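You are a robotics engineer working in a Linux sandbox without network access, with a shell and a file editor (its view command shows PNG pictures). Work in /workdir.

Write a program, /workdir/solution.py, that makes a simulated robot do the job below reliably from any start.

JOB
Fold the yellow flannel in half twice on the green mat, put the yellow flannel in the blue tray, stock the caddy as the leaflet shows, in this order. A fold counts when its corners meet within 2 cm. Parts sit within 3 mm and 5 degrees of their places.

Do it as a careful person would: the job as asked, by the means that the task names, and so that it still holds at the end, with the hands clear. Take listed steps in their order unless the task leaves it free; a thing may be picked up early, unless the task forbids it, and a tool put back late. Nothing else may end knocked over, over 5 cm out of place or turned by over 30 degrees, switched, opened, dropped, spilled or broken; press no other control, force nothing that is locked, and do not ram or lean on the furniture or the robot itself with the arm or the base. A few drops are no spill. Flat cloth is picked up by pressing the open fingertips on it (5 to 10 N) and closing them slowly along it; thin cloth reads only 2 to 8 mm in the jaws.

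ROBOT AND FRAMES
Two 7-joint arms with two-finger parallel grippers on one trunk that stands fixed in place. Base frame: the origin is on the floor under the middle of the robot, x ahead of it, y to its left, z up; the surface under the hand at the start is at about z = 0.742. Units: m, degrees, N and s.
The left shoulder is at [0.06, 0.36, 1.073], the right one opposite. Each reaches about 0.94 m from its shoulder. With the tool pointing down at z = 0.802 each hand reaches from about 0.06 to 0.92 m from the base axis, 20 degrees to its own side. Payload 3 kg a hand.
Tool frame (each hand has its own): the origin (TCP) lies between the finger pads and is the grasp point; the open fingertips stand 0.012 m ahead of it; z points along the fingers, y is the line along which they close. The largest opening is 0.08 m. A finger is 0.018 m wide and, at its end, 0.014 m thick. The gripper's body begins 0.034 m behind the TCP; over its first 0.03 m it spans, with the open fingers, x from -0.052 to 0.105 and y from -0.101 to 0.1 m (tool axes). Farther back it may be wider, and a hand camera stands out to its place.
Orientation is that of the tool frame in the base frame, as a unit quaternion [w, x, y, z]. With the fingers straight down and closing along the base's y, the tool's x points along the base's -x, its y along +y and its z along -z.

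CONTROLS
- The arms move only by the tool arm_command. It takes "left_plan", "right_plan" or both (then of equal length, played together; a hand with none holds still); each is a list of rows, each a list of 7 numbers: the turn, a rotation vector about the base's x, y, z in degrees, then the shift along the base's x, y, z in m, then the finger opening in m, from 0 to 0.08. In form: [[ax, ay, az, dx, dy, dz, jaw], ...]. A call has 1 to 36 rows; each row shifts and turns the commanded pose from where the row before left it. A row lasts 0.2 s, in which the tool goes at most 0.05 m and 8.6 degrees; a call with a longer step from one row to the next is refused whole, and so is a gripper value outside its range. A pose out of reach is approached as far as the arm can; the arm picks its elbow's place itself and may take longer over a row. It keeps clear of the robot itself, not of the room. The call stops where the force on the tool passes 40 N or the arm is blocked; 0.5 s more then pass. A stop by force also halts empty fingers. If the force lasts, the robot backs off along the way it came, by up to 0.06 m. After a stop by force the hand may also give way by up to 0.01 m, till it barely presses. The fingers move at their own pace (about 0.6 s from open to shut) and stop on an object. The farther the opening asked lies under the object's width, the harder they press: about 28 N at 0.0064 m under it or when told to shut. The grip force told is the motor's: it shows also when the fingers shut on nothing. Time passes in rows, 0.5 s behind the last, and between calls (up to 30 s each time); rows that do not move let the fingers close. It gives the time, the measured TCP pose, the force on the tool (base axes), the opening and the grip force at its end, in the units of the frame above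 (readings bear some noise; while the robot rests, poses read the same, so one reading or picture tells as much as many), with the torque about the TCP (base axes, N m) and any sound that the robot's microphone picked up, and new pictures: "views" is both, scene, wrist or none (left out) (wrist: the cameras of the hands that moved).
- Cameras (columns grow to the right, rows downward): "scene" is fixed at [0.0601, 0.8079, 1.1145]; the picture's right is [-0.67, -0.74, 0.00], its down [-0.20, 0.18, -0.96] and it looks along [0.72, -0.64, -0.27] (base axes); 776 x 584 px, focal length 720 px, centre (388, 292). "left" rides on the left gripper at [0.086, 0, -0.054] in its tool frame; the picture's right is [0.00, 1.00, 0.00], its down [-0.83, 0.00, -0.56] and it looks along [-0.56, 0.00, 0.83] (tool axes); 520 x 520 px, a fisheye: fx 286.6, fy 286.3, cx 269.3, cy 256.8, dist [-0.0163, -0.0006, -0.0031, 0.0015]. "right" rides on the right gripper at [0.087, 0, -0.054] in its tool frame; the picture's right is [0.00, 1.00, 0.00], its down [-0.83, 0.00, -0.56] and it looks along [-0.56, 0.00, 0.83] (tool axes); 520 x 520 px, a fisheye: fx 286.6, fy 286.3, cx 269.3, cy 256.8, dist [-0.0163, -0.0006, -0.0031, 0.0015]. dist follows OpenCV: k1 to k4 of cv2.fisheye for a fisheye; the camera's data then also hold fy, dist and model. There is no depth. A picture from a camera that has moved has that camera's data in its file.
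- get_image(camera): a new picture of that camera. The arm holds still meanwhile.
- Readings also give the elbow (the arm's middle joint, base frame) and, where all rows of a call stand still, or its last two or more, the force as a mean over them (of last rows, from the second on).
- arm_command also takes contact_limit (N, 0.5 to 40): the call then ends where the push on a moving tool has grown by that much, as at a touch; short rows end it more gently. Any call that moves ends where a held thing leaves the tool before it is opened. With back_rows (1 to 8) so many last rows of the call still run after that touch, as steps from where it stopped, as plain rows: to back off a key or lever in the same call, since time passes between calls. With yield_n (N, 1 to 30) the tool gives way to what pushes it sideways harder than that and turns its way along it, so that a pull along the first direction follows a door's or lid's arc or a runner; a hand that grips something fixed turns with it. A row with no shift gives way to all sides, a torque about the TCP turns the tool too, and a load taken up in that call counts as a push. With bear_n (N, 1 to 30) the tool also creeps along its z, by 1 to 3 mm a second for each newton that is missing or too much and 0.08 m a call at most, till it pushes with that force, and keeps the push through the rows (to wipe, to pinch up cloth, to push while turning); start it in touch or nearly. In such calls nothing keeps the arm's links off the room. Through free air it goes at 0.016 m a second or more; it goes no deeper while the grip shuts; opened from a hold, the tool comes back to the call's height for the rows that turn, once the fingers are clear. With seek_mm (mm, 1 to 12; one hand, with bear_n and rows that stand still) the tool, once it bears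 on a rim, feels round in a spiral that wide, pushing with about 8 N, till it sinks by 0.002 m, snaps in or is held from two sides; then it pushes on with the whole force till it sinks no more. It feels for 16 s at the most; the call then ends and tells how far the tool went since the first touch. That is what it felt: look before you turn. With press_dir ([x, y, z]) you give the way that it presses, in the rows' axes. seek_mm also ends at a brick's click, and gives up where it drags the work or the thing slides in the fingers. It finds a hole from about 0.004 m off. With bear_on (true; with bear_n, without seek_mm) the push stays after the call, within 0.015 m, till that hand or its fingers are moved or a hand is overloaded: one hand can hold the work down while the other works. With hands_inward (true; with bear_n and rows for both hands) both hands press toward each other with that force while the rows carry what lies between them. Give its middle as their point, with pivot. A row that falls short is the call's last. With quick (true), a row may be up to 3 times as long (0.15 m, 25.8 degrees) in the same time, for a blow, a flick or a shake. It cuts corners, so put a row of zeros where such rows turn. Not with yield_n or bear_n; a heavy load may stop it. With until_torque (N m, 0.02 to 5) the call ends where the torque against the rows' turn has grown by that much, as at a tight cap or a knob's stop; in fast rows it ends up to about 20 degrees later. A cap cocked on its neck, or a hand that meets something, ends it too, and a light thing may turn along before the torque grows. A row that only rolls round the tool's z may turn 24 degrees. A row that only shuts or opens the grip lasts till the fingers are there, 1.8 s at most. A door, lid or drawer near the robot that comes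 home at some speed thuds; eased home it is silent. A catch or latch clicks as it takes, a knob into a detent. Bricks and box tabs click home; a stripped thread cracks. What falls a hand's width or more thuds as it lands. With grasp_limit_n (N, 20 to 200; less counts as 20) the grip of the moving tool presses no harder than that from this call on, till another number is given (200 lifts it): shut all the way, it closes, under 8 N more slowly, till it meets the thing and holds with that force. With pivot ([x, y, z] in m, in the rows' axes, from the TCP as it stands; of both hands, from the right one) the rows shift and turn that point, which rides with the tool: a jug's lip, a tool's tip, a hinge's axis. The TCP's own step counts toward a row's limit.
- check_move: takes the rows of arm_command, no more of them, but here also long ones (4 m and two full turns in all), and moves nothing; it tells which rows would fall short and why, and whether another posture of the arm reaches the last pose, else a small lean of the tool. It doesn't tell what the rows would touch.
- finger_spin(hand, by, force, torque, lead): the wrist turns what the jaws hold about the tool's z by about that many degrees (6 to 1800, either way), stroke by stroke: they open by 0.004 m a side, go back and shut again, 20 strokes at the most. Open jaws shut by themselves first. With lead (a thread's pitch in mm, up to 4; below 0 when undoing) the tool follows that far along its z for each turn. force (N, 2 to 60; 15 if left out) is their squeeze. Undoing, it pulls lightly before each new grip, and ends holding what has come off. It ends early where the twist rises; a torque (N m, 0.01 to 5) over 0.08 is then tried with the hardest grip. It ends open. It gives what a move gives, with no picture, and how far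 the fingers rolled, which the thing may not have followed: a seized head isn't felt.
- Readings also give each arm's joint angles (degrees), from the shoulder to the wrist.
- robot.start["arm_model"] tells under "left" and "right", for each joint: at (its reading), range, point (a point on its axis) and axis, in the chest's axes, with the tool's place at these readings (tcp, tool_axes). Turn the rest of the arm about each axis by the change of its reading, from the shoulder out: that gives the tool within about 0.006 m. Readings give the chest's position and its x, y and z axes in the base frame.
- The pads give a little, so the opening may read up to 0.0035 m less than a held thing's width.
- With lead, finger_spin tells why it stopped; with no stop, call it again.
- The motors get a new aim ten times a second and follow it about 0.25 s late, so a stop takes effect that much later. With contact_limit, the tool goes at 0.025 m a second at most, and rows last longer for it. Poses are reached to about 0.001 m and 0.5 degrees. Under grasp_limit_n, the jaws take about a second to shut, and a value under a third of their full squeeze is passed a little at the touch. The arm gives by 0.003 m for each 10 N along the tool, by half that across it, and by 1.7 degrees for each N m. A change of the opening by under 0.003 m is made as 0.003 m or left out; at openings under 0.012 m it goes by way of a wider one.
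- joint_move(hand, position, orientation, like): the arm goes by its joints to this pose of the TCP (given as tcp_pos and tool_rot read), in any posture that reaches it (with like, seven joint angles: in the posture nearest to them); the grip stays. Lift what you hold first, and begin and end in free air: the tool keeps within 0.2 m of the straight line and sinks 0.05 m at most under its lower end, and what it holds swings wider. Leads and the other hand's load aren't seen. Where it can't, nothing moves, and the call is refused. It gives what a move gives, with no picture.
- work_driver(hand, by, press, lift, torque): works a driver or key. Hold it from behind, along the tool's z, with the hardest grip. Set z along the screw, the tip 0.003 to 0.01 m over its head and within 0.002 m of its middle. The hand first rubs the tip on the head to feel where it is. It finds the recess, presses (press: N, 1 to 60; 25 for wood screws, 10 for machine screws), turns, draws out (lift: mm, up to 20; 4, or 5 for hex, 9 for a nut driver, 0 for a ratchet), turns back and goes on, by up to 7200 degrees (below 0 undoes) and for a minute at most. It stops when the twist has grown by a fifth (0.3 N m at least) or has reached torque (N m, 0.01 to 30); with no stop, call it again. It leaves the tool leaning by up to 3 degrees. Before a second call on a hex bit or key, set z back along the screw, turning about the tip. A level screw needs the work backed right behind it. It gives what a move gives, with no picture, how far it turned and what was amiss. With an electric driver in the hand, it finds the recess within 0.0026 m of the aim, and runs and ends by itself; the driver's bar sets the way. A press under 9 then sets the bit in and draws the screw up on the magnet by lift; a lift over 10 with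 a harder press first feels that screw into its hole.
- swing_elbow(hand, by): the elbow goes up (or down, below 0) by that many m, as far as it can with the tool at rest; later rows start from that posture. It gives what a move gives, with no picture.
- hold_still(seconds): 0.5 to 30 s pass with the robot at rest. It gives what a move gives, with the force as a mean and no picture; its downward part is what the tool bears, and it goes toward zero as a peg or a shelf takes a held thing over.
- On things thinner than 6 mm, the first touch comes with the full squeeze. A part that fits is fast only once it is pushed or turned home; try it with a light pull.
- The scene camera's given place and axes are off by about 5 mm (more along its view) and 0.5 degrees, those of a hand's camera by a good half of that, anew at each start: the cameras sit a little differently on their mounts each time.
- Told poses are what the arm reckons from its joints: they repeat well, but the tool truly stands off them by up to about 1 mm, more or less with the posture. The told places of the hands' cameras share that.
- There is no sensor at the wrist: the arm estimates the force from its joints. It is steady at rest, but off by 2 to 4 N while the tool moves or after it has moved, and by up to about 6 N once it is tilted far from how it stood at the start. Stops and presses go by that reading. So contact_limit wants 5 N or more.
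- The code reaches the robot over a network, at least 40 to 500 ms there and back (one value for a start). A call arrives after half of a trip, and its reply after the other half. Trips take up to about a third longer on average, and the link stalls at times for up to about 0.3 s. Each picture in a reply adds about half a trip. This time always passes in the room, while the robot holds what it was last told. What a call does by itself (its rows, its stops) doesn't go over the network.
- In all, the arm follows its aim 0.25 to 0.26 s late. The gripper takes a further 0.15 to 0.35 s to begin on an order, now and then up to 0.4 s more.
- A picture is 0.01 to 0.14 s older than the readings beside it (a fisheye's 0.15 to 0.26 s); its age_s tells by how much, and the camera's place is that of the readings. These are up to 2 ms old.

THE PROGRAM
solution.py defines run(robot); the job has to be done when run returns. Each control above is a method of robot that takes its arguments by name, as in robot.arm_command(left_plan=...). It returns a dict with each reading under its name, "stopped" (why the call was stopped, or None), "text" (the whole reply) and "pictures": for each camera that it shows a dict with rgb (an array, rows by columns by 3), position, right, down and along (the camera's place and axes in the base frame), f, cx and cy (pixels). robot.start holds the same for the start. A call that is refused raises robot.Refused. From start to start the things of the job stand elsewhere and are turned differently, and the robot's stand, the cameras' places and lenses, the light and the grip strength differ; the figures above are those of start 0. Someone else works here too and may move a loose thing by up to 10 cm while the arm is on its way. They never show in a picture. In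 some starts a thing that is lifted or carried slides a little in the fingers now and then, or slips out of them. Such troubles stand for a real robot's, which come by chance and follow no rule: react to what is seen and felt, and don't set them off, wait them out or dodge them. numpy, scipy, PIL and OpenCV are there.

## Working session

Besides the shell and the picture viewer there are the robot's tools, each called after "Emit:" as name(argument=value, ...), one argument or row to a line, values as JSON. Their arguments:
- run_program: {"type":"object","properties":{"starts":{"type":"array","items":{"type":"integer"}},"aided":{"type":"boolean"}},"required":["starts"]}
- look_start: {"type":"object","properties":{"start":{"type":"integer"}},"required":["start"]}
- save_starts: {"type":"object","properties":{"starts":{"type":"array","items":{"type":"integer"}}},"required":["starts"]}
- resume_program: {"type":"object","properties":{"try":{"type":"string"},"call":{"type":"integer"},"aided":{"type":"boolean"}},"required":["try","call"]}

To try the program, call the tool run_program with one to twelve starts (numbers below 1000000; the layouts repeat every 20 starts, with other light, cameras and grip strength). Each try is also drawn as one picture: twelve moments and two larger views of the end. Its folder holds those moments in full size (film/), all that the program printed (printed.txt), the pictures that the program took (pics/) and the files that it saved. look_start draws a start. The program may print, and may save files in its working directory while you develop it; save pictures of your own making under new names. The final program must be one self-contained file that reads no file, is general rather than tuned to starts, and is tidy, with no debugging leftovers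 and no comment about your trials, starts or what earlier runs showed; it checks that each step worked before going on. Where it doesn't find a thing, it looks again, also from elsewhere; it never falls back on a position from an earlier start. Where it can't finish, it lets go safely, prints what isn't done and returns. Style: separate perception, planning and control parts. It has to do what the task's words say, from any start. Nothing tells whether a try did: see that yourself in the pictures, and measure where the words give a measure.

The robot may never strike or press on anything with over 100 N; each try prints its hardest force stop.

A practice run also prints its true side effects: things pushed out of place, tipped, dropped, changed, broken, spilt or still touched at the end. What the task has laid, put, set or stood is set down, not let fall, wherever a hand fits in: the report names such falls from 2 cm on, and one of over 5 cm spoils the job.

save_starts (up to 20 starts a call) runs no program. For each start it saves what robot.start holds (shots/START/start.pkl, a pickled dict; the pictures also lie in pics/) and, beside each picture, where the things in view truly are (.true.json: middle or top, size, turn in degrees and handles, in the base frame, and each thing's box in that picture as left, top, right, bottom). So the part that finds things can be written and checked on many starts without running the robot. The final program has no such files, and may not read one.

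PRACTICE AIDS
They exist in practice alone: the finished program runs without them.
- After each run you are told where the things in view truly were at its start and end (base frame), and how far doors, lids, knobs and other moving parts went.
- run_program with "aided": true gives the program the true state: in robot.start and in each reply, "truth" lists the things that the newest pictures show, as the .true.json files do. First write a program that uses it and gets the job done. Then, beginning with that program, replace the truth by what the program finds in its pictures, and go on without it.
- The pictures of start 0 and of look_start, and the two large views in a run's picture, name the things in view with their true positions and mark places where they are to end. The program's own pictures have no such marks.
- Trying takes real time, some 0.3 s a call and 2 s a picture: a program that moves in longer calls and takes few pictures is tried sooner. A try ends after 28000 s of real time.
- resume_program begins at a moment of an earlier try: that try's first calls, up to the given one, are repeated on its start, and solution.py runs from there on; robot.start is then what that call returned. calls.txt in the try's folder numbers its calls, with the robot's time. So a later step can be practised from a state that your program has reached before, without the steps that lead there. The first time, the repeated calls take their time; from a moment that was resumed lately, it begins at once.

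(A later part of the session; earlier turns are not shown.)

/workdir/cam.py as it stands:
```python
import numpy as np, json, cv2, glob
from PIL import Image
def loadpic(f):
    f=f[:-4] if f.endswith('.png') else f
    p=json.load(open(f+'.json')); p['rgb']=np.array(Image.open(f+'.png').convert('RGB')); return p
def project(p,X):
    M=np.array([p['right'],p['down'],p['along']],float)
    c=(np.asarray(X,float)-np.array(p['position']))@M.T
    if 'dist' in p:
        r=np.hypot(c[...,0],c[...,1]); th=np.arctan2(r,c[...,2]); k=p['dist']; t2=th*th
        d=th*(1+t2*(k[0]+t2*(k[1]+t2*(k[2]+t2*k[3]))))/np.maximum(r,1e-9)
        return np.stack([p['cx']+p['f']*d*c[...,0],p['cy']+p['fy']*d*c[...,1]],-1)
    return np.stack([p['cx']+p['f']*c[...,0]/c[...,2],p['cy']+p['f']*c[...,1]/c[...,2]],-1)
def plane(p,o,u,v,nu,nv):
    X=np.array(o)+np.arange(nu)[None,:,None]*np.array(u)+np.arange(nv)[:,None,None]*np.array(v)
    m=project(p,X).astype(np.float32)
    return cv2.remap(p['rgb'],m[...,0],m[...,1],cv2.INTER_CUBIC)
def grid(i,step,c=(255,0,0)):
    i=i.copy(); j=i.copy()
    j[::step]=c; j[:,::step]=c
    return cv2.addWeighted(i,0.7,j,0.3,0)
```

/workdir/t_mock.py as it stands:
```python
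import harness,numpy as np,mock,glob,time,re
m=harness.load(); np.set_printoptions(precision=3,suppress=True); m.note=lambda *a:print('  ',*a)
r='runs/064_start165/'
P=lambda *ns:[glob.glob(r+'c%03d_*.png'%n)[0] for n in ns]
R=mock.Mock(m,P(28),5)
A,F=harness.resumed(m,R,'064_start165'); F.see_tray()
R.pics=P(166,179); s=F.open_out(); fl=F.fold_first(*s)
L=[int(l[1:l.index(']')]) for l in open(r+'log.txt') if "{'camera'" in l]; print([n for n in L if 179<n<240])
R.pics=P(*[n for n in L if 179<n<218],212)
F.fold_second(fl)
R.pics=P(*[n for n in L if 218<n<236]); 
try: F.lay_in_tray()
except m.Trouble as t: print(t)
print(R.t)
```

```bash
cd /workdir; ls; wc -l src/*.py harness.py t_mock.py mock.py; cat harness.py
```

```text
__pycache__
build.py
cam.py
dev.py
ds.py
harness.py
kin.py
lg.sh
mock.py
mont.py
pics
runs
sc.py
shots
show.py
sm.py
solution.py
src
src_048
src_056
src_059
src_061
src_062
src_064
st.py
start0
t_c.py
t_cal.py
t_cal2.py
t_cal3.py
t_e.py
t_ear.py
t_el.py
t_first.py
t_g1.py
t_gap.py
t_h.py
t_h2.py
t_held.py
t_held2.py
t_j.py
t_k.py
t_k2.py
t_lean.py
t_lean2.py
t_lv.py
t_mock.py
t_off.py
t_p.py
t_plan.py
t_plan2.py
t_plan3.py
t_q.py
t_qt.py
t_s.py
t_sl.py
t_ten.py
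t_top.py
t_tq.py
t_v.py
t_x.py
t_z.py
tm.py
tops.py
two.sh
v
view.py
zoom.py
zv.py
   133 src/a_base.py
   438 src/b_see.py
   492 src/c_parts.py
   141 src/d_cloth.py
   191 src/e_caddy.py
   154 src/f_arms.py
   405 src/g_fold.py
   271 src/h_stock.py
    43 src/z_run.py
   114 harness.py
    14 t_mock.py
    29 mock.py
  2425 total
"""Development wrapper: logs every call and keeps the flannel's views."""
import glob, time, builtins, traceback, numpy as np, cv2, types, sys, pickle, json
from PIL import Image
def log(*a):
    with open('log.txt','a') as f: builtins.print(*[np.round(x,4).tolist() if isinstance(x,(np.ndarray,float)) else x for x in a],file=f)
def build():
    return ''.join(open(f).read() for f in sorted(glob.glob('/workdir/src/*.py')))
def load():
    m=types.ModuleType('sol'); sys.modules['sol']=m; m.note=log
    src=build(); open('sol_used.py','w').write(src) if 'runs' in __import__('os').getcwd() else None
    import linecache; linecache.cache['sol.py']=(len(src),None,src.splitlines(True),'sol.py')
    exec(compile(src,'sol.py','exec'),m.__dict__); return m
def thing(o,name):
    for t in o.get('truth') or []:
        if t['name']==name: return t
def roll(q):
    w,x,y,z=np.array(q)/np.linalg.norm(q); return round(float(np.degrees(2*(y*z+w*x))),2)
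class Proxy:
    def __init__(s,r): s._r=r; s.start=r.start; s.Refused=r.Refused; s.n=0; s.last=r.start; s.read=r.start; s.pic=None
    def __getattr__(s,name):
        def f(**kw):
            t=time.time(); s.n+=1
            fr=[x.name for x in traceback.extract_stack() if x.filename=='sol.py' and x.name not in('play','run','<lambda>')]
            try: o=getattr(s._r,name)(**kw)
            except Exception as e: log(f'[{s.n}] {name} REFUSED',e,kw); raise
            s.last=o
            if 'left_tcp_pos' in o: s.read=o
            ex={k:v for k,v in kw.items() if not k.endswith('_plan')}
            for c,p in o.get('pictures',{}).items():
                Image.fromarray(p['rgb']).save(f'c{s.n:03d}_{c}.png')
                json.dump({**{k:(v.tolist() if hasattr(v,'tolist') else v) for k,v in p.items() if k!='rgb'},'truth':o.get('truth'),'pose':{k:v for k,v in getattr(s,'read',{}).items() if k.startswith(c+'_')}},open(f'c{s.n:03d}_{c}.json','w'))
            fl=thing(o,'yellow flannel') if name=='get_image' else None
            log(f"[{s.n}] {'>'.join(fr[-3:])} t={o.get('clock','')} r={time.time()-t:.0f}",ex or '',('STOP '+o['stopped'][:90]) if o.get('stopped') else '',
                *[f"{h[0]}:{o[h+'_tcp_pos']} F{o[h+'_ft_force']} T{o[h+'_torque']} w{o[h+'_gripper_width']} g{o[h+'_gripper_force']} r{roll(o[h+'_tool_rot'])}" for h in('left','right') if h+'_plan' in kw and h+'_tcp_pos' in o],
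                *( [fl['own_corners'],fl['lies_open']] if fl else []),*[v for k,v in o.items() if 'sound' in k or 'heard' in k])
            return o
        return f
def draw(m,f,truth,label):
    i=np.clip(f.plan.image,0,255).astype(np.uint8).copy(); P=lambda p: tuple(int(round(v)) for v in ((np.array(p[:2])-f.plan.low)/f.plan.step)[::-1])
    for p in f.outline[::3]: cv2.circle(i,P(p),0,(0,0,255),-1)
    for c in f.corners(): cv2.circle(i,P(c.tip),5,(255,255,255) if c.square else (0,0,0),1)
    i=i[::-1,::-1].copy(); H,W=i.shape[:2]
    if truth:
        for k,c in enumerate(truth['own_corners']):
            q=P(c); q=(W-1-q[0],H-1-q[1]); cv2.circle(i,q,3,(255,0,255),-1); cv2.putText(i,f'{k}z{int((c[2]-0.742)*1000)}',q,0,0.6,(255,255,255),1)
    return i[90:-70,90:-130]
def setup(robot):
    m=load(); p=Proxy(robot); init=m.Flannel.__init__
    def wrapped(self,*a,**k):
        init(self,*a,**k); Image.fromarray(draw(m,self,thing(p.last,'yellow flannel'),'')).save(f'top{p.n:03d}.png')
    m.Flannel.__init__=wrapped
    return m,p
def run(robot,f=None):
    m,p=setup(robot)
    try: (f or (lambda m,p:m.run(p)))(m,p)
    except Exception as e:
        log(traceback.format_exc()); print('EXC',repr(e)[:200],'at call',p.n)
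def variant(n):
    import os
    for k in range(n):
        try: os.mkdir(f'/workdir/v/lock{k}'); log('variant',k,time.strftime('%X')); return k
        except FileExistsError: pass
    return 0

def resumed(m,p,run):
    """Arms and Folder as they were in an earlier try, with its calibration."""
    import os
    from cam import loadpic
    A=m.Arms(p); cache=f'/workdir/runs/{run}/cal.pkl'
    if not os.path.exists(cache):
        views={h:[m.View(loadpic(f)) for f in sorted(glob.glob(f'/workdir/runs/{run}/c0*_{h}.png'))[:3]] for h in m.HANDS}
        mounts,mat=m.calibrate(views,m.find_mat(views['right'][0])); pickle.dump((mounts,mat.middle,mat.yaw),open(cache,'wb'))
    A.mounts,c,yaw=pickle.load(open(cache,'rb'))
    return A,m.Folder(A,m.Rectangle(c,m.MAT_SIZE,yaw))

def whole(minutes,again=()):
    """The whole job; the flannel is given up after so many real minutes. At the starts in again it is once taken out of the tray."""
    def f(m,p):
        import os
        t0=time.time(); start=int(os.getcwd().split('start')[-1]) if 'start' in os.getcwd() else -1
        heap,fold,tray,stock=m.Folder.lay_from_heap,m.Folder.fold_and_stow,m.Folder.lay_in_tray,m.Stocker.stock; once=[start in again]
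        def heap2(s,*a):
            if time.time()-t0>60*minutes: raise TimeoutError
            return heap(s,*a)
        def fold2(s):
            try: fold(s); log('STAGE cloth done',round((time.time()-t0)/60))
            except TimeoutError: log('STAGE cloth TIMEOUT')
        def tray2(s):
            tray(s)
            if once[0]: once[0]=False; raise m.Trouble('forced')
        def stock2(s): stock(s); log('STAGE caddy done',round((time.time()-t0)/60))
        m.Folder.lay_from_heap,m.Folder.fold_and_stow,m.Folder.lay_in_tray,m.Stocker.stock=heap2,fold2,tray2,stock2
        m.run(p)
    return f


def cloth(minutes):
    """The flannel's job over and over, for so many real minutes."""
    def f(m,p):
        t0=time.time(); heap,again,tray=m.Folder.lay_from_heap,m.Folder.lay_again,m.Folder.lay_in_tray
        def heap2(s,*a):
            if time.time()-t0>60*minutes: raise TimeoutError
            return heap(s,*a)
        def again2(s,*a):
            if time.time()-t0>60*(minutes+6): raise TimeoutError
            return again(s,*a)
        def tray2(s):
            tray(s); log('STAGE done',round((time.time()-t0)/60))
            if time.time()-t0<60*(minutes-12): raise m.Trouble('forced')
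        m.Folder.lay_from_heap,m.Folder.lay_again,m.Folder.lay_in_tray=heap2,again2,tray2
        A=m.Arms(p); mat=m.locate_mat(A); m.Stocker(A,mat).clear_mat()
        try: m.Folder(A,mat).fold_and_stow()
        except TimeoutError: log('STAGE timeout')
    return f
```

```bash
cd /workdir; cat src/g_fold.py
```

```text
# ======================================================================================
# Control: the flannel
# ======================================================================================

class Folder:
    """Opens the flannel out, folds it and lays it in the tray.

    Cloth that is let down on the mat tucks its corners under. So whatever is laid first hangs
    before the bench and is then drawn over the bench's edge. Places are given as ahead of
    the mat's near edge, aside of the lane along which the flannel is laid, and height.
    """

    PASSES, ROUNDS = 40, 10     # how often in all it tries to lay the flannel open, and to fold it
    HEAP_ENDS = ([-0.3, -1], [-0.3, -1], [-1, -0.1], None)     # where it takes a heap that stays a heap, in turn
    TRAILING_END, OPEN_CORNER = [0, 1], [-1, 1]
    HANG = -0.065               # ahead of the mat, where hanging halves are clear of the bench

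    def __init__(self, arms, mat):
        self.arms, self.mat = arms, mat
        self.near = mat.middle[0] - mat.size[0] / 2
        shoulder_x, shoulder_y, _ = SHOULDER["left"]
        self.lane = max(mat.middle[1] - 0.035, shoulder_y - 0.135 - np.sqrt(0.85 ** 2 - (self.near + 0.235 - shoulder_x) ** 2))
        self.far = min(0.265, shoulder_x - self.near + np.sqrt(0.85 ** 2 - (shoulder_y - 0.135 - self.lane) ** 2))
        self.misses, self.passes_left = 0, self.PASSES
        self.tray = None

    def spot(self, ahead, aside, height):
        return np.array([self.near + ahead, self.lane + aside, MAT_Z + height])

    def hover(self, hand, ahead, aside, height, yaw=0.0):
        return reaching(hand, self.spot(ahead, aside, height), yaw)

    def see(self, hand):
        return Flannel(self.arms.look(hand), self.mat.middle)

    def withdraw(self, hand):
        """The path that takes a hand up from the bench and out to its side."""
        pose = self.arms.pose(hand)
        return [pose.raised(max(MAT_Z + 0.14 - pose.pos[2], 0)), self.hover(hand, -0.03, 0.36 if hand == "left" else -0.36, 0.26)]

    def survey(self, ahead=0.11, aside=0.0, height=0.26):
        """Take both empty hands away and look at the flannel from above, or from farther round if it does not show."""
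        arms = self.arms
        arms.jaw.update(dict.fromkeys(HANDS, JAW_MAX))
        arms.move(left=self.withdraw("left"), right=[self.withdraw("right")[0], self.hover("right", ahead, aside, height)])
        for hand in HANDS if height > 0.25 else ():
            arms.unwind(hand)
        for other in (-0.25, 0.1):
            try:
                return self.see("right")
            except Trouble:
                arms.move(right=self.hover("right", 0.08, other, 0.34))
        return self.see("right")

    # ---- pinching

    def holds(self, hand):
        return self.arms.jaw[hand] <= SOFT_JAW and self.arms.width(hand) > CLOTH_WIDTH and self.arms.squeeze(hand) > 1

    def pinches(self, flannel):
        """The planner for pinches that need not be exact; their opening changes after each miss."""
        return Pinches(flannel, self.tray, self.near - 0.02, PINCH_JAW + 0.006 * (self.misses % 3))

    def touch_down(self, poses, jaw, force, thick=0.003):
        """Set the open fingertips on the cloth; returns the torques that the hands felt just before."""
        self.arms.jaw.update(dict.fromkeys(poses, jaw))
        self.arms.move(**{hand: [pose.raised(0.07), pose.raised(thick + 0.01), pose.raised(thick)] for hand, pose in poses.items()})
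        unloaded = {hand: self.arms.torque(hand) for hand in poses}
        self.arms.press(poses, force, 6)
        return unloaded

    def level(self, hand, yaw, unloaded):
        """Roll a hand that presses on uneven cloth until both fingertips bear a share of the load."""
        arms, axis = self.arms, at(heading(yaw), 0)
        jaw = arms.jaw[hand]
        for _ in range(3):
            share = (arms.torque(hand) - unloaded) @ axis / (PINCH_FORCE * (jaw / 2 + 0.007))
            if abs(share) < 0.7:
                return
            arms.play({hand: [[*0.55 * np.sign(share) * axis, 0, 0, 0, jaw]] * 2 + [[0] * 6 + [jaw]] * 3},
                      bear_n=PINCH_FORCE, press_dir=DOWN)

    def closing_rows(self, hand, yaw, shut=0.0):
        """Rows that shut the fingers slowly; the hand stirs a little, as a row at rest would wait for them."""
        gap = max(self.arms.width(hand), 0.0)
        return [[0, 0, 0, *((-1) ** k * 0.0012 * heading(yaw)), 0, width]
                for k, width in enumerate([*np.linspace(gap, min(gap, 0.011), 7)[1:], shut, shut])]

    def pinch(self, poses, jaw=PINCH_JAW, thick=0.003, uneven=False, shut=0.0):
        """Press the open fingertips on the cloth, close them slowly and ease off; says whether all hands hold it."""
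        arms = self.arms
        unloaded = self.touch_down(poses, jaw, PINCH_FORCE, thick)
        for hand in poses if uneven else ():
            self.level(hand, poses[hand].yaw, unloaded[hand])
        for _ in range(3):
            rows = {hand: self.closing_rows(hand, pose.yaw, shut) for hand, pose in poses.items()}
            if not arms.play(rows, bear_n=PINCH_FORCE, press_dir=DOWN):
                break
            arms.jaw.update({hand: max(arms.width(hand), 0.0) for hand in poses})
            arms.press(poses, PINCH_FORCE, 4)
        arms.play({hand: [[0, 0, 0, 0, 0, 0.001, shut]] * 4 + [[0, 0, 0, 0, 0, 0.003, shut]] * 3 for hand in poses})
        held = all(self.holds(hand) for hand in poses)
        self.misses += not held
        note("pinch", held) if not held else None
        return held

    def let_go(self, *hands):
        self.arms.grip(**dict.fromkeys(hands, 0.05))
        self.arms.move(speed=0.15, **{hand: self.arms.pose(hand).raised(0.06) for hand in hands})

    def take(self, hand, lookout, choose, thick=0.003):
        """Look from lookout and make the first possible one of the pinches that choose(planner) lists."""
        arms = self.arms
        other = arms.pose("left" if hand == "right" else "right")
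        for _ in range(4):
            arms.jaw[hand] = JAW_MAX
            arms.move(**{hand: lookout})
            planner = self.pinches(self.see(hand))
            choices = ({hand: [pose.raised(0.07), pose]} for pose in choose(planner) if pose is not None and hands_clear(pose, other))
            if self.pinch({hand: arms.first_possible(choices)[hand][-1]}, planner.jaw, thick, uneven=True):
                return
            self.let_go(hand)
        raise Trouble(f"the {hand} hand gets no hold of the flannel")

    # ---- carrying

    def span(self):
        return float(np.linalg.norm(self.arms.pose("left").pos - self.arms.pose("right").pos))

    def carry(self, stations, span, yaws=INWARD_YAW, speed=0.15):
        """Move both hands, span apart, through (ahead, aside, height) stations."""
        self.arms.move(speed=speed, **{hand: [self.hover(hand, ahead, aside + way * span / 2, height, yaws[hand])
                                              for ahead, aside, height in stations]
                                       for hand, way in (("left", 1), ("right", -1))})
        if not all(self.holds(hand) for hand in HANDS):
            raise Trouble("the flannel slipped out of a hand")

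    def hang_and_lay(self, span, first=0.0, last=0.0, yaws=INWARD_YAW):
        """Let the flannel hang from both hands and draw it out flat on the mat, from one aside to another."""
        self.carry([(0.05, first, 0.2), (-0.05, first, 0.3)], span, yaws, 0.2)
        self.carry([(-0.05, first, 0.21), (0.1, (first + last) / 2, 0.19),
                    (self.far - 0.015, last, 0.115 + (0.265 - self.far) / 2), (self.far, last, 0.055)], span, yaws)

    def put_down(self):
        """Let go of whatever the hands still hold, low over the mat."""
        arms = self.arms
        holding = [hand for hand in HANDS if self.holds(hand)]
        for hand in HANDS:
            if hand not in holding:
                arms.grip(**{hand: 0.05})
                arms.head_for(**{hand: self.withdraw(hand)})
        if not holding:
            return
        middle = np.mean([arms.pose(hand).pos for hand in holding], axis=0)
        if middle[2] > MAT_Z + 0.075 or middle[0] < self.near:
            shift = (self.spot(0.22, 0.0, 0.0) - middle)[:2]
            arms.head_for(speed=0.15, **{hand: [
                reaching(hand, at(arms.pose(hand).pos[:2] + share * shift, MAT_Z + height), arms.pose(hand).yaw)
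                for share, height in ((0.3, 0.26), (0.7, 0.2), (1, 0.06))] for hand in holding})
        arms.grip(**dict.fromkeys(holding, 0.05))

    # ---- opening out

    def trail(self, stations):
        """Let the flannel hang from the right hand and draw it along the mat, through (aside, height) stations."""
        yaw = bearing("right", self.spot(0.13, 0, 0))
        path = [self.hover("right", 0.13, aside, height, yaw) for aside, height in stations]
        self.arms.move(right=path[0])
        self.arms.move(speed=0.17, right=path[1:])

    def lay_from_heap(self, flannel, end):
        """Find two neighbouring corners of a heap, as the lowest points of the hanging cloth, and lay it out by them."""
        arms, shift = self.arms, max(0.0, -0.075 - self.lane)
        self.take("right", reaching("right", at(flannel.middle - (0.06, 0), MAT_Z + 0.24)), lambda plan: plan.on_heap(end), 0.01)
        arms.move(right=eased("right", arms.pose("right").raised(0.1 if self.mat.outside_by(flannel.middle) < 0 else 0.25)))
        self.trail([(min(0.11 + shift, 0.17), 0.47), (shift - 0.07, 0.29), (shift - 0.25, 0.13), (shift - 0.3, 0.12)])
        try:
            self.take("left", self.hover("left", 0.17, 0.05 + shift, 0.22), thick=0.005, choose=lambda plan: [
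                plan.outermost("left", [0, 1], yaws_about(-30, 30)), plan.outermost("left", [0, 1], [-75, -90])])
        except Trouble:     # held near its middle, the flannel is too short for two hands: take it by its trailing end instead
            if end == self.TRAILING_END or not self.holds("right"):
                raise
            note("short")
            arms.move(left=self.withdraw("left"), right=[arms.pose("right").raised(0.1), arms.pose("right").raised(0.17)])
            self.trail([(0.11, 0.3), (-0.02, 0.16), (-0.14, 0.05)])
            self.let_go("right")
            return self.lay_from_heap(self.survey(), self.TRAILING_END)
        span = self.span()
        note("diagonal", span)
        self.hang_and_lay(span, 0.08 - span / 2, 0.14 - span / 2, dict(left=-85.0, right=0.0))
        self.let_go("right")
        self.take("right", self.hover("right", 0.07, -0.07, 0.22), Pinches.at_trailing_corner)
        note("side", self.span())
        self.hang_and_lay(np.clip(self.span() - 0.015, 0.2, 0.26))
        self.let_go(*HANDS)

    def lay_again(self, flannel):
        """Take the two near corners of a roughly open flannel and lay it out anew by them."""
        planner, poses, clean = self.pinches(flannel), {}, True
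        for hand, way in (("left", 0.8), ("right", -0.8)):
            poses[hand] = planner.at_corner(hand, [-1, way])
            if poses[hand] is None:
                poses[hand], clean = required(planner.outermost(hand, [-1, way], yaws_about(INWARD_YAW[hand], 30))), False
        if poses["left"].pos[1] - poses["right"].pos[1] < 0.14 or not hands_clear(*poses.values()):
            return self.lay_from_heap(flannel, self.HEAP_ENDS[0])
        if not self.pinch(poses, planner.jaw, uneven=not clean):
            raise Trouble("a pinch came up empty")
        note("pair", clean, self.span())
        self.hang_and_lay(min(self.span() + 0.02, FLANNEL_SIDE - 2 * SIDE_INSET - 0.01 if clean else 0.25))
        self.let_go(*HANDS)

    def open_out(self):
        """Lay the flannel out until it lies open; returns it with its square."""
        as_heap = as_sheet = 0      # passes in a row that found it so
        while True:
            flannel = self.survey()
            sheet, share = flannel.spread_sheet(), flannel.area / FLANNEL_SIDE ** 2
            note("open", share)
            if sheet is not None:
                return flannel, sheet
            if not self.passes_left:
                raise Trouble("the flannel does not come open")
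            self.passes_left -= 1
            as_heap = as_heap + 1 if share < 0.36 else 0
            as_sheet = as_sheet + 1 if (share > 0.54 or flannel.is_folded(1, slack=0.015)) and as_sheet < 4 else 0
            try:
                if as_sheet:
                    self.lay_again(flannel)
                elif flannel.is_folded(2, slack=0.015):
                    self.lay_from_heap(flannel, self.OPEN_CORNER)
                else:
                    self.lay_from_heap(flannel, self.HEAP_ENDS[max(as_heap - 1, 0) % len(self.HEAP_ENDS)])
            except Trouble as trouble:
                note("trouble", trouble)
                self.put_down()

    # ---- folding

    def lay_folded(self, span, aside, last_height):
        """Draw the halves that hang before the bench on to the mat; the opened fingers stroke the crease flat."""
        arms = self.arms
        self.carry([(self.HANG, aside, 0.19)], span)
        arms.wait(1.0)
        self.carry([(self.HANG, aside, 0.115), (0.07, aside, 0.09), (0.155, aside, last_height + 0.008), (0.17, aside, last_height)],
                   span, speed=0.12)
        arms.grip(**dict.fromkeys(HANDS, 0.02))
        arms.head_for(speed=0.1, **{hand: [eased(hand, arms.pose(hand).shifted(step)) for step in ([0.035, 0, 0], [0.04, 0, 0.05])]
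                                    for hand in HANDS})

    def fold_first(self, flannel, sheet):
        """Lift the sheet by its middle line, so that both halves hang together, and lay them down."""
        if not self.pinch(crease_pinches(flannel, sheet)):
            raise Trouble("a pinch came up empty")
        span = self.span() - 0.002
        self.carry([(0.14, 0, 0.1), (0.05, 0, 0.19)], span)
        self.lay_folded(span, 0.0, 0.02)
        note("STAGE first")
        flannel = self.survey(0.1, 0, 0.2)
        if not flannel.is_folded(1):
            raise Trouble("the first fold's corners do not meet")
        return flannel

    def see_ledge(self, hand, edge, yaw, inset):
        """Look closely from outside at an edge of the folded flannel, with yaw pointing inward.
        Returns where the edge lies and how far the top layer lies back from it."""
        inward, turn = heading(yaw), max(yaw, bearing(hand, edge) - 110)
        self.arms.move(**{hand: required(pinch_pose(hand, edge + inset * inward, turn, 2)).raised(0.04)})
        flannel = self.see(hand)
        edge = edge - flannel.reach(edge, -inward, 0.025) * inward
        return edge, flannel.ledge(edge, inward)

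    def bare_lower_layer(self, edge, yaw):
        """Push the strip's upper layer back until a narrow ledge of the lower one shows; returns its edge."""
        arms, inward = self.arms, heading(yaw)
        arms.jaw["left"] = PINCH_JAW
        for attempt in range(5):
            edge, ledge = self.see_ledge("left", edge, yaw, 0.022)
            if ledge > 0.0065:
                return edge
            push = 0.008 + 0.001 * attempt if ledge > 0.0045 else 0.011     # the cloth springs back by some 4 mm
            self.touch_down({"left": required(pinch_pose("left", edge + (0.012 + ledge) * inward, yaw, 2))}, PINCH_JAW, 5)
            arms.play({"left": [[0, 0, 0, *(push / 4 * inward), 0, PINCH_JAW]] * 4}, bear_n=5, press_dir=DOWN)
            arms.move(speed=0.1, left=arms.pose("left").raised(0.012))
            note("push", push)
        raise Trouble("the strip's lower layer does not show")

    def take_open_edge(self, edge, yaw):
        """Pinch both layers at a place on the strip's open edge with the left hand.

        A pinch takes only the layer that the fingertips touch. So the fingers lean, and just their rims
        bear on the lower layer, which lifts the upper one in. The hand then leans out of the right arm's way.
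        """
        arms = self.arms
        edge = self.bare_lower_layer(edge, yaw)
        if self.pinch({"left": required(pinch_pose("left", edge + 0.004 * heading(yaw), yaw, 1, 24))}, shut=SOFT_JAW):
            arms.move(speed=0.1, left=arms.pose("left").raised(0.005))
            if mat_shows(arms.look("left"), edge + 0.005 * heading(yaw)):
                return arms.move(left=replace(arms.pose("left"), lean=np.array([32.0, -10.0])))
        raise Trouble("the left hand gets no hold of the strip's lower layer")

    def fold_second(self, flannel):
        """Lift the strip by its middle line, turn it side-on and lay its halves down together."""
        arms, strip = self.arms, flannel.box()
        ahead = heading(strip.yaw)
        edge = strip.middle - flannel.reach(strip.middle, -ahead) * ahead
        crease = strip.middle + (flannel.reach(strip.middle, ahead) - 0.009) * ahead
        arms.move(right=Pose(at(crease - [0.06, 0.24], MAT_Z + 0.17), 180), left=Pose(at(edge + [0, 0.2], MAT_Z + 0.17)))
        self.take_open_edge(edge, strip.yaw)
        for inset in (0, 0.003, -0.002):
            if self.pinch({"right": required(pinch_pose("right", crease - inset * ahead, strip.yaw + 180, 2))}, thick=0.004):
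                break
            self.let_go("right")
        else:
            raise Trouble("the right hand gets no hold of the strip's crease")
        span, aside = self.span() + 0.002, self.mat.middle[1] + 0.025 - self.lane
        start, goal = (arms.pose("left").pos + arms.pose("right").pos)[:2] / 2, self.spot(-0.04, aside, 0)[:2]
        arms.move(speed=0.14, **arms.first_possible(quarter_turn(start, goal, span, leans) for leans in (
            (28, -4), (25, -6), (32, 0), (30, -10), (22, -12), (35, -6))))
        self.lay_folded(span, aside, 0.029)
        note("STAGE second")
        flannel = self.survey(0.08, aside, 0.16)
        arms.move(right=self.withdraw("right"))
        if not (flannel.is_folded(2) and self.layers_meet("left", flannel, 0.017)):
            raise Trouble("the second fold's corners do not meet")
        return flannel

    def layers_meet(self, hand, flannel, within):
        """Whether the top layer comes near enough to the folded flannel's open side, which the silhouette does not tell."""
        arms, square = self.arms, flannel.box()
        edge = square.place(0.04 - square.size[0] / 2, square.size[1] / 2)
        arms.jaw[hand] = PINCH_JAW
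        arms.move(**{hand: reaching(hand, at(edge, MAT_Z + 0.14), -90)})
        note("STAGE side")
        _, ledge = self.see_ledge(hand, edge, square.yaw - 90, 0.04)
        arms.move(**{hand: self.withdraw(hand)})
        return ledge < within

    # ---- into the tray

    def squeeze_corner(self, tip, outward):
        """Take the folded flannel's closed corner, where all layers join, between the right hand's fingers."""
        arms = self.arms
        pose = required(pinch_pose("right", tip - 0.017 * outward, angle_of(outward), 0))
        self.touch_down({"right": pose}, 0.064, 5)
        arms.play({"right": [[0, 0, 0, 0, 0, 0.0005, 0.064]] * 2})
        for _ in range(3):
            if not arms.play({"right": self.closing_rows("right", pose.yaw) + [[0] * 7]}):
                break
        arms.move(speed=0.05, right=arms.pose("right").raised(0.008))

    def see_tray(self):
        """Find where the tray stands now."""
        self.arms.jaw["right"] = JAW_MAX
        for ahead, aside, height in ((-0.02, -0.31, 0.2), (-0.08, -0.3, 0.33), (-0.1, -0.4, 0.33)):
            self.arms.move(right=[self.withdraw("right")[0], reaching("right", at(self.mat.place(ahead, aside), MAT_Z + height))])
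            self.tray = find_tray(self.arms.look("right"))
            if self.tray is not None:
                return
        raise Trouble("the tray is not in view")

    def see_folded(self, place):
        """Look at the folded flannel from above a place."""
        self.arms.move(right=reaching("right", at(place - (0.03, 0), MAT_Z + 0.16)))
        flannel = self.see("right")
        if not flannel.is_folded(2, slack=0.008):
            raise Trouble("the flannel has come open")
        return flannel

    def lay_in_tray(self, flannel):
        """Draw the folded flannel into the tray, closed corner first."""
        arms, leading = self.arms, -45.0
        self.see_tray()
        flannel = self.see_folded(flannel.middle)
        for _ in range(3):
            leading += wrap(flannel.box().yaw + 45 - leading, 90)
            tip = flannel.farthest(heading(leading))
            self.squeeze_corner(tip, heading(leading))
            if self.holds("right"):
                arms.head_for(speed=0.1, right=way_into_tray(self.tray, tip))
                leading = -65.0
            middle = arms.pose("right").pos[:2] - 0.1 * heading(leading)
            arms.grip(right=0.03)
            arms.move(right=arms.pose("right").raised(0.06))
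            note("STAGE tray")
            self.see_tray()
            flannel = self.see_folded(middle)
            if flannel.lies_in(self.tray):
                if self.layers_meet("right", flannel, 0.02):
                    return
                break
        raise Trouble("the flannel does not lie folded in the tray")

    def fold_and_stow(self):
        """The flannel's whole job; whatever goes wrong, it starts again from laying the flannel out."""
        self.see_tray()
        for left_over in reversed(range(self.ROUNDS)):
            try:
                return self.lay_in_tray(self.fold_second(self.fold_first(*self.open_out())))
            except Trouble as trouble:
                note("redo", trouble)
                self.put_down()
                if not (left_over and self.passes_left):
                    raise
```

```bash
cd /workdir; cat src/a_base.py src/f_arms.py src/z_run.py; cat t_mock.py mock.py
```

```text
"""Fold the flannel twice on the mat, lay it in the tray, then stock the polishing caddy.

The file has four parts: geometry, perception, planning and control; run() is at the end.
Lengths are in metres, angles in degrees, all places in the robot's base frame.
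"""
import contextlib
import copy
import itertools
from dataclasses import dataclass, field, replace
from functools import cached_property, lru_cache

import cv2
import numpy as np
from scipy import ndimage, optimize, spatial
from scipy.spatial.transform import Rotation

# ======================================================================================
# Geometry
# ======================================================================================

HANDS = ("left", "right")
SHOULDER = {"left": np.array([0.06, 0.36, 1.073]), "right": np.array([0.06, -0.36, 1.073])}
WRIST_BEHIND, WRIST_ASIDE = 0.207, 0.088    # the wrist's centre as seen from the TCP
EASY_STRETCH, FULL_STRETCH = 0.700, 0.713   # shoulder to wrist: with room to spare, and at most
TIP_AHEAD, FINGER_HALF_WIDTH, JAW_MAX = 0.012, 0.009, 0.08
FINGERS_DOWN = Rotation.from_matrix(np.diag([-1.0, 1.0, -1.0]))
MAT_Z, BENCH_Z = 0.742, 0.740
UP, DOWN = np.array([0.0, 0.0, 1.0]), [0.0, 0.0, -1.0]


class Trouble(Exception):
    """A step did not work out; the message says how."""


def unit(v):
    v = np.asarray(v, float)
    return v / max(np.linalg.norm(v), 1e-12)


def heading(angle):
    return np.array([np.cos(np.radians(angle)), np.sin(np.radians(angle))])


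def angle_of(v):
    return float(np.degrees(np.arctan2(v[1], v[0])))


def wrap(angle, period=360.0):
    return (angle + period / 2) % period - period / 2


def left_of(v):
    return np.array([-v[1], v[0]])


def at(xy, z):
    return np.array([xy[0], xy[1], z], float)


def turn2d(angle):
    return np.column_stack([heading(angle), left_of(heading(angle))])


@dataclass(frozen=True, eq=False)
class Pose:
    """A hand's pose: turned by yaw about the vertical, then leant so that the fingers point
    along the level vector lean, by as many degrees as it is long. At yaw 0 the fingers close
    along y and the camera is on the robot's side. Yaw is not wrapped: it follows the wrist."""
    pos: np.ndarray
    yaw: float = 0.0
    lean: np.ndarray = field(default_factory=lambda: np.zeros(2))

    @cached_property
    def rotation(self):
        leaning = Rotation.from_rotvec([self.lean[1], -self.lean[0], 0], degrees=True)
        return leaning * Rotation.from_euler("z", self.yaw, degrees=True) * FINGERS_DOWN

    @cached_property
    def axes(self):
        return self.rotation.as_matrix()

    @staticmethod
    def from_rotation(pos, rotation, near_yaw):
        fingers = rotation.as_matrix()[:, 2]
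        lean = unit(fingers[:2]) * np.degrees(np.arccos(np.clip(-fingers[2], -1, 1)))
        rest = rotation.as_matrix().T @ Pose(pos, 0.0, lean).axes
        yaw = np.degrees(np.arctan2(rest[1, 0], rest[0, 0]))
        return Pose(np.asarray(pos, float), near_yaw + wrap(yaw - near_yaw), lean)

    def shifted(self, by):
        return replace(self, pos=self.pos + by)

    def raised(self, by):
        return self.shifted(by * UP)

    def blend(self, other, share):
        return Pose(self.pos + share * (other.pos - self.pos), self.yaw + share * (other.yaw - self.yaw),
                    self.lean + share * (other.lean - self.lean))


def bearing(hand, pos):
    """The direction from the hand's shoulder to a place."""
    return angle_of(np.asarray(pos)[:2] - SHOULDER[hand][:2])


def wrist_centre(hand, pose):
    """Where the arm's wrist is for this pose, with the elbow up."""
    fingers = pose.axes[:, 2]
    flange = pose.pos - WRIST_BEHIND * fingers
    span = SHOULDER[hand] - flange
    return flange + WRIST_ASIDE * unit(span - (span @ fingers) * fingers)


def stretch(hand, pose):
    """How far from the shoulder the wrist must be for this pose."""
    return np.linalg.norm(wrist_centre(hand, pose) - SHOULDER[hand])


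def eased(hand, pose, most=60):
    """The pose, leant further away from the shoulder just as far as the arm's reach asks."""
    away = heading(bearing(hand, pose.pos))
    for tilt in range(0, most + 1, 2):
        leant = replace(pose, lean=pose.lean + tilt * away)
        if stretch(hand, leant) < EASY_STRETCH + 0.005:
            break
    return leant


def reaching(hand, pos, yaw=0.0, most=60):
    """The most upright pose that the arm reaches at pos."""
    return eased(hand, Pose(np.asarray(pos, float), yaw), most)


# ======================================================================================
# Control: moving the hands
# ======================================================================================

PARKED = {"left": Pose(np.array([0.48, 0.45, 1.03])), "right": Pose(np.array([0.48, -0.4, 1.03]))}
TRAVEL_Z = BENCH_Z + 0.18


class Arms:
    """Straight moves of one or both hands, their grips and their cameras."""

    ROWS, MOST_TURN = 36, 8.0

    def __init__(self, robot):
        self.robot = robot
        self.reading = robot.start
        self.jaw = {hand: 0.0 if self.squeeze(hand) > 8 else JAW_MAX for hand in HANDS}
        self.mounts = {hand: np.zeros(6) for hand in HANDS}

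    def pose(self, hand):
        pos = np.array(self.reading[hand + "_tcp_pos"], float)
        w, x, y, z = self.reading[hand + "_tool_rot"]
        roll = self.reading[hand + "_joint angles"][6] * (1 if hand == "left" else -1)
        return Pose.from_rotation(pos, Rotation.from_quat([x, y, z, w]), bearing(hand, pos) + roll)

    def width(self, hand):
        return float(self.reading[hand + "_gripper_width"])

    def squeeze(self, hand):
        return float(self.reading[hand + "_gripper_force"])

    def force(self, hand):
        return np.array(self.reading.get(hand + "_mean force", self.reading[hand + "_ft_force"]), float)

    def torque(self, hand):
        return np.array(self.reading[hand + "_torque"], float)

    def look(self, hand):
        """A picture from a hand's camera, taken once the arm has settled."""
        self.wait(0.5)
        view = View(self.robot.get_image(camera=hand)["pictures"][hand]).remounted(self.mounts[hand])
        pose = self.pose(hand)
        for finger in fingers_at(round(self.width(hand), 3), 0.0015).solids:
            view.cover(pose.pos + finger.corners @ pose.axes.T)
        return view

    def wait(self, seconds):
        self.reading = self.robot.hold_still(seconds=seconds)

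    def play(self, rows, **options):
        """Send rows (hand -> list); returns why the call was stopped, or None."""
        plans = {hand + "_plan": [[float(v) for v in row] for row in plan] for hand, plan in rows.items()}
        try:
            self.reading = self.robot.arm_command(**plans, **options)
        except self.robot.Refused as refusal:
            raise Trouble(f"a move was refused: {refusal}") from refusal
        self.jaw.update({hand: float(plan[-1][6]) for hand, plan in rows.items()})
        return self.reading["stopped"]

    def row(self, hand, start, goal):
        return [*(goal.rotation * start.rotation.inv()).as_rotvec(degrees=True), *(goal.pos - start.pos), self.jaw[hand]]

    def rows_along(self, paths, speed):
        """Rows that take the hands through their waypoints in step, at this speed in m/s."""
        now = {hand: self.pose(hand) for hand in paths}
        rows = {hand: [] for hand in paths}
        for goals in zip(*paths.values()):
            legs = {hand: (now[hand], goal) for hand, goal in zip(paths, goals)}
            count = max(max(np.linalg.norm(b.pos - a.pos) / (0.2 * speed),
                            np.hypot(b.yaw - a.yaw, 1.2 * np.linalg.norm(b.lean - a.lean)) / self.MOST_TURN)
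                        for a, b in legs.values())
            count = max(1, int(np.ceil(count)))
            for hand, (a, b) in legs.items():
                poses = [a.blend(b, k / count) for k in range(count + 1)]
                rows[hand] += [self.row(hand, p, q) for p, q in zip(poses, poses[1:])]
                now[hand] = b
        return rows

    def head_for(self, speed=0.22, **paths):
        """Move hands (left=, right=: a pose or a list of as many); returns why they did not arrive, or None."""
        paths = {hand: path if isinstance(path, list) else [path] for hand, path in paths.items()}
        for _ in range(2):
            rows = self.rows_along(paths, speed)
            for first in range(0, len(next(iter(rows.values()))), self.ROWS):
                stopped = self.play({hand: plan[first:first + self.ROWS] for hand, plan in rows.items()})
                if stopped:
                    return stopped
            paths = {hand: path[-1:] for hand, path in paths.items()}
            short = {hand: np.linalg.norm(self.pose(hand).pos - path[0].pos) for hand, path in paths.items()}
            hand = max(short, key=short.get)
            if short[hand] < 0.012:
                return None
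            if short[hand] > 0.04 or np.linalg.norm(self.force(hand)) > 7:
                break
        return f"the {hand} hand fell short of {np.round(paths[hand][0].pos, 3)}"

    def move(self, speed=0.22, **paths):
        """As head_for, where the hands have to arrive."""
        hindrance = self.head_for(speed, **paths)
        if hindrance:
            raise Trouble(hindrance)

    def way_to(self, hand, goal):
        """A path that stays above all that stands on the bench."""
        start = self.pose(hand)
        return [start.raised(max(TRAVEL_Z - start.pos[2], 0)), goal.raised(max(TRAVEL_Z - goal.pos[2], 0)), goal]

    def park(self, hand):
        """Take a hand up and out to its side; returns why it did not arrive, or None."""
        if np.linalg.norm(self.pose(hand).pos - PARKED[hand].pos) < 0.02:
            return None
        return self.head_for(**{hand: [eased(hand, pose) for pose in self.way_to(hand, PARKED[hand])]}) or self.unwind(hand)

    def unwind(self, hand):
        """Bring an arm whose shoulder has wound round back to its plain posture; the hand must be in free air."""
        angles, pose = self.reading[hand + "_joint angles"], self.pose(hand)
        if abs(angles[2]) > 35:
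            way, swing, upper = 1 if hand == "right" else -1, bearing(hand, pose.pos), 0.85 * (127 - angles[3])
            plain = [way * swing, upper, 0, angles[3], 0, 180 - angles[3] - upper, way * (swing - pose.yaw)]
            with contextlib.suppress(self.robot.Refused):
                self.reading = self.robot.joint_move(hand=hand, position=self.reading[hand + "_tcp_pos"],
                                                     orientation=self.reading[hand + "_tool_rot"], like=[float(v) for v in plain])
            note("unwind", hand, np.round(angles), np.round(self.reading[hand + "_joint angles"]))

    def possible(self, **paths):
        """Whether the arms can follow these paths (as for move) without falling short."""
        plans = {}
        for hand, path in paths.items():
            poses = [self.pose(hand)] + (path if isinstance(path, list) else [path])
            steps = [a.blend(b, share) for a, b in zip(poses, poses[1:]) for share in (0, 0.5)] + poses[-1:]
            plans[hand + "_plan"] = [[float(v) for v in self.row(hand, p, q)] for p, q in zip(steps, steps[1:])]
        try:
            verdict = self.robot.check_move(**plans)["text"]
        except self.robot.Refused:
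            return False
        note("check", verdict[:150]) if "fall short" in verdict else None
        return "fall short" not in verdict

    def first_possible(self, choices):
        """The first of some sets of paths (hand -> path) that the arms can follow."""
        for paths in choices:
            if self.possible(**paths):
                return paths
        raise Trouble("the arms find no way")

    def press(self, hands, force, rows):
        """Bear down with the hands where they are."""
        self.play({hand: [[0] * 6 + [self.jaw[hand]]] * rows for hand in hands}, bear_n=force, press_dir=DOWN)

    def grip(self, **jaws):
        """Open or shut hands (left=, right=: the opening) where they are."""
        self.play({hand: [[0] * 6 + [jaw]] for hand, jaw in jaws.items()})



# ======================================================================================
# The job
# ======================================================================================

def locate_mat(arms):
    """Find the mat and, by looking at it from several sides, how the hands' cameras sit."""
    for y, z in ((-0.08, 1.06), (-0.25, 1.1), (0.05, 1.1), (-0.12, 1.18)):
        arms.move(left=Pose(np.array([0.48, 0.44 + y, 1.03])), right=Pose(np.array([0.62, y, z])))
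        views = {"right": [arms.look("right")], "left": []}
        mat = find_mat(views["right"][0])
        if mat is not None:
            break
    else:
        raise Trouble("the mat is nowhere to be seen")
    x, y = mat.middle
    for hand, place, yaw in (("right", (x - 0.05, y - 0.06, 0.92), 80), ("right", (x - 0.14, y - 0.12, 0.86), 0),
                             ("left", (0.62, y + 0.08, 1.05), 0), ("left", (x - 0.05, y + 0.10, 0.92), -90),
                             ("left", (x - 0.14, y + 0.12, 0.88), 0)):
        aside = {"right": Pose(np.array([0.55, y - 0.32, 0.98]))} if hand == "left" else {}
        arms.head_for(**{hand: reaching(hand, place, yaw)}, **aside)
        views[hand].append(arms.look(hand))
    arms.mounts, mat = calibrate(views, mat)
    return mat


def run(robot):
    """Do the job's steps in their order; a step that gives up has let go of what it held."""
    arms = Arms(robot)
    to_do = ["folding the flannel twice and laying it in the tray", "stocking the caddy"]
    try:
        mat = locate_mat(arms)
        stocker = Stocker(arms, mat)
        stocker.clear_mat()
        Folder(arms, mat).fold_and_stow()
        to_do.pop(0)
        stocker.stock()
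        to_do.pop(0)
    except Trouble as trouble:
        print(f"Giving up, as {trouble}.")
    for hand in HANDS:
        arms.park(hand)
    print("Not done: " + "; ".join(to_do) + "." if to_do else "The flannel lies folded in the tray and the caddy is stocked.")
import harness,numpy as np,mock,glob,time,re
m=harness.load(); np.set_printoptions(precision=3,suppress=True); m.note=lambda *a:print('  ',*a)
r='runs/064_start165/'
P=lambda *ns:[glob.glob(r+'c%03d_*.png'%n)[0] for n in ns]
R=mock.Mock(m,P(28),5)
A,F=harness.resumed(m,R,'064_start165'); F.see_tray()
R.pics=P(166,179); s=F.open_out(); fl=F.fold_first(*s)
L=[int(l[1:l.index(']')]) for l in open(r+'log.txt') if "{'camera'" in l]; print([n for n in L if 179<n<240])
R.pics=P(*[n for n in L if 179<n<218],212)
F.fold_second(fl)
R.pics=P(*[n for n in L if 218<n<236]); 
try: F.lay_in_tray()
except m.Trouble as t: print(t)
print(R.t)
"""A kinematic stand-in for the robot, to catch coding errors: pictures come from a list of files."""
import pickle,numpy as np
from scipy.spatial.transform import Rotation as R
from cam import loadpic
class Mock:
    class Refused(Exception): pass
    def __init__(s,m,pics,start=16):
        s.m=m; s.start=pickle.load(open(f'/workdir/shots/{start}/start.pkl','rb')); s.r=dict(s.start); s.pics=list(pics); s.t=0; s.worst=0
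        s.yaw={h:0.0 for h in m.HANDS}
    def hold_still(s,seconds): s.t+=seconds; return dict(s.r)
    def check_move(s,**k): return {'text':'every row is in reach'}
    def get_image(s,camera):
        p=s.pics.pop(0) if len(s.pics)>1 else s.pics[0]; return {'pictures':{camera:loadpic(p)}}
    def arm_command(s,**k):
        m=s.m
        for h in m.HANDS:
            rows=k.get(h+'_plan')
            if rows is None: continue
            assert 1<=len(rows)<=36
            for r in rows:
                assert np.linalg.norm(r[:3])<=8.6 and np.linalg.norm(r[3:6])<=0.05 and 0<=r[6]<=0.08,r
                w,x,y,z=s.r[h+'_tool_rot']; q=R.from_rotvec(r[:3],degrees=True)*R.from_quat([x,y,z,w]); x,y,z,w=q.as_quat()
                s.r[h+'_tool_rot']=[w,x,y,z]; s.r[h+'_tcp_pos']=np.array(s.r[h+'_tcp_pos'])+r[3:6]; s.r[h+'_gripper_width']=max(r[6],0.003); s.r[h+'_gripper_force']=20*(r[6]==0)
                P=m.Pose.from_rotation(s.r[h+'_tcp_pos'],q,s.yaw[h]); s.yaw[h]=P.yaw
                j=list(s.r[h+'_joint angles']); j[6]=(P.yaw-m.bearing(h,P.pos))*(1 if h=='left' else -1); s.r[h+'_joint angles']=j
                st=m.stretch(h,P); rel=P.yaw-m.bearing(h,P.pos)
                if st>0.712 or not(-209<rel*(1 if h=='left' else -1)<119): print('  LIMIT',h,P.pos.round(3),round(P.yaw),P.lean.round(),round(st,3))
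            n=len(rows)
        s.t+=0.2*n+0.7; s.r['stopped']=None; return dict(s.r)
```

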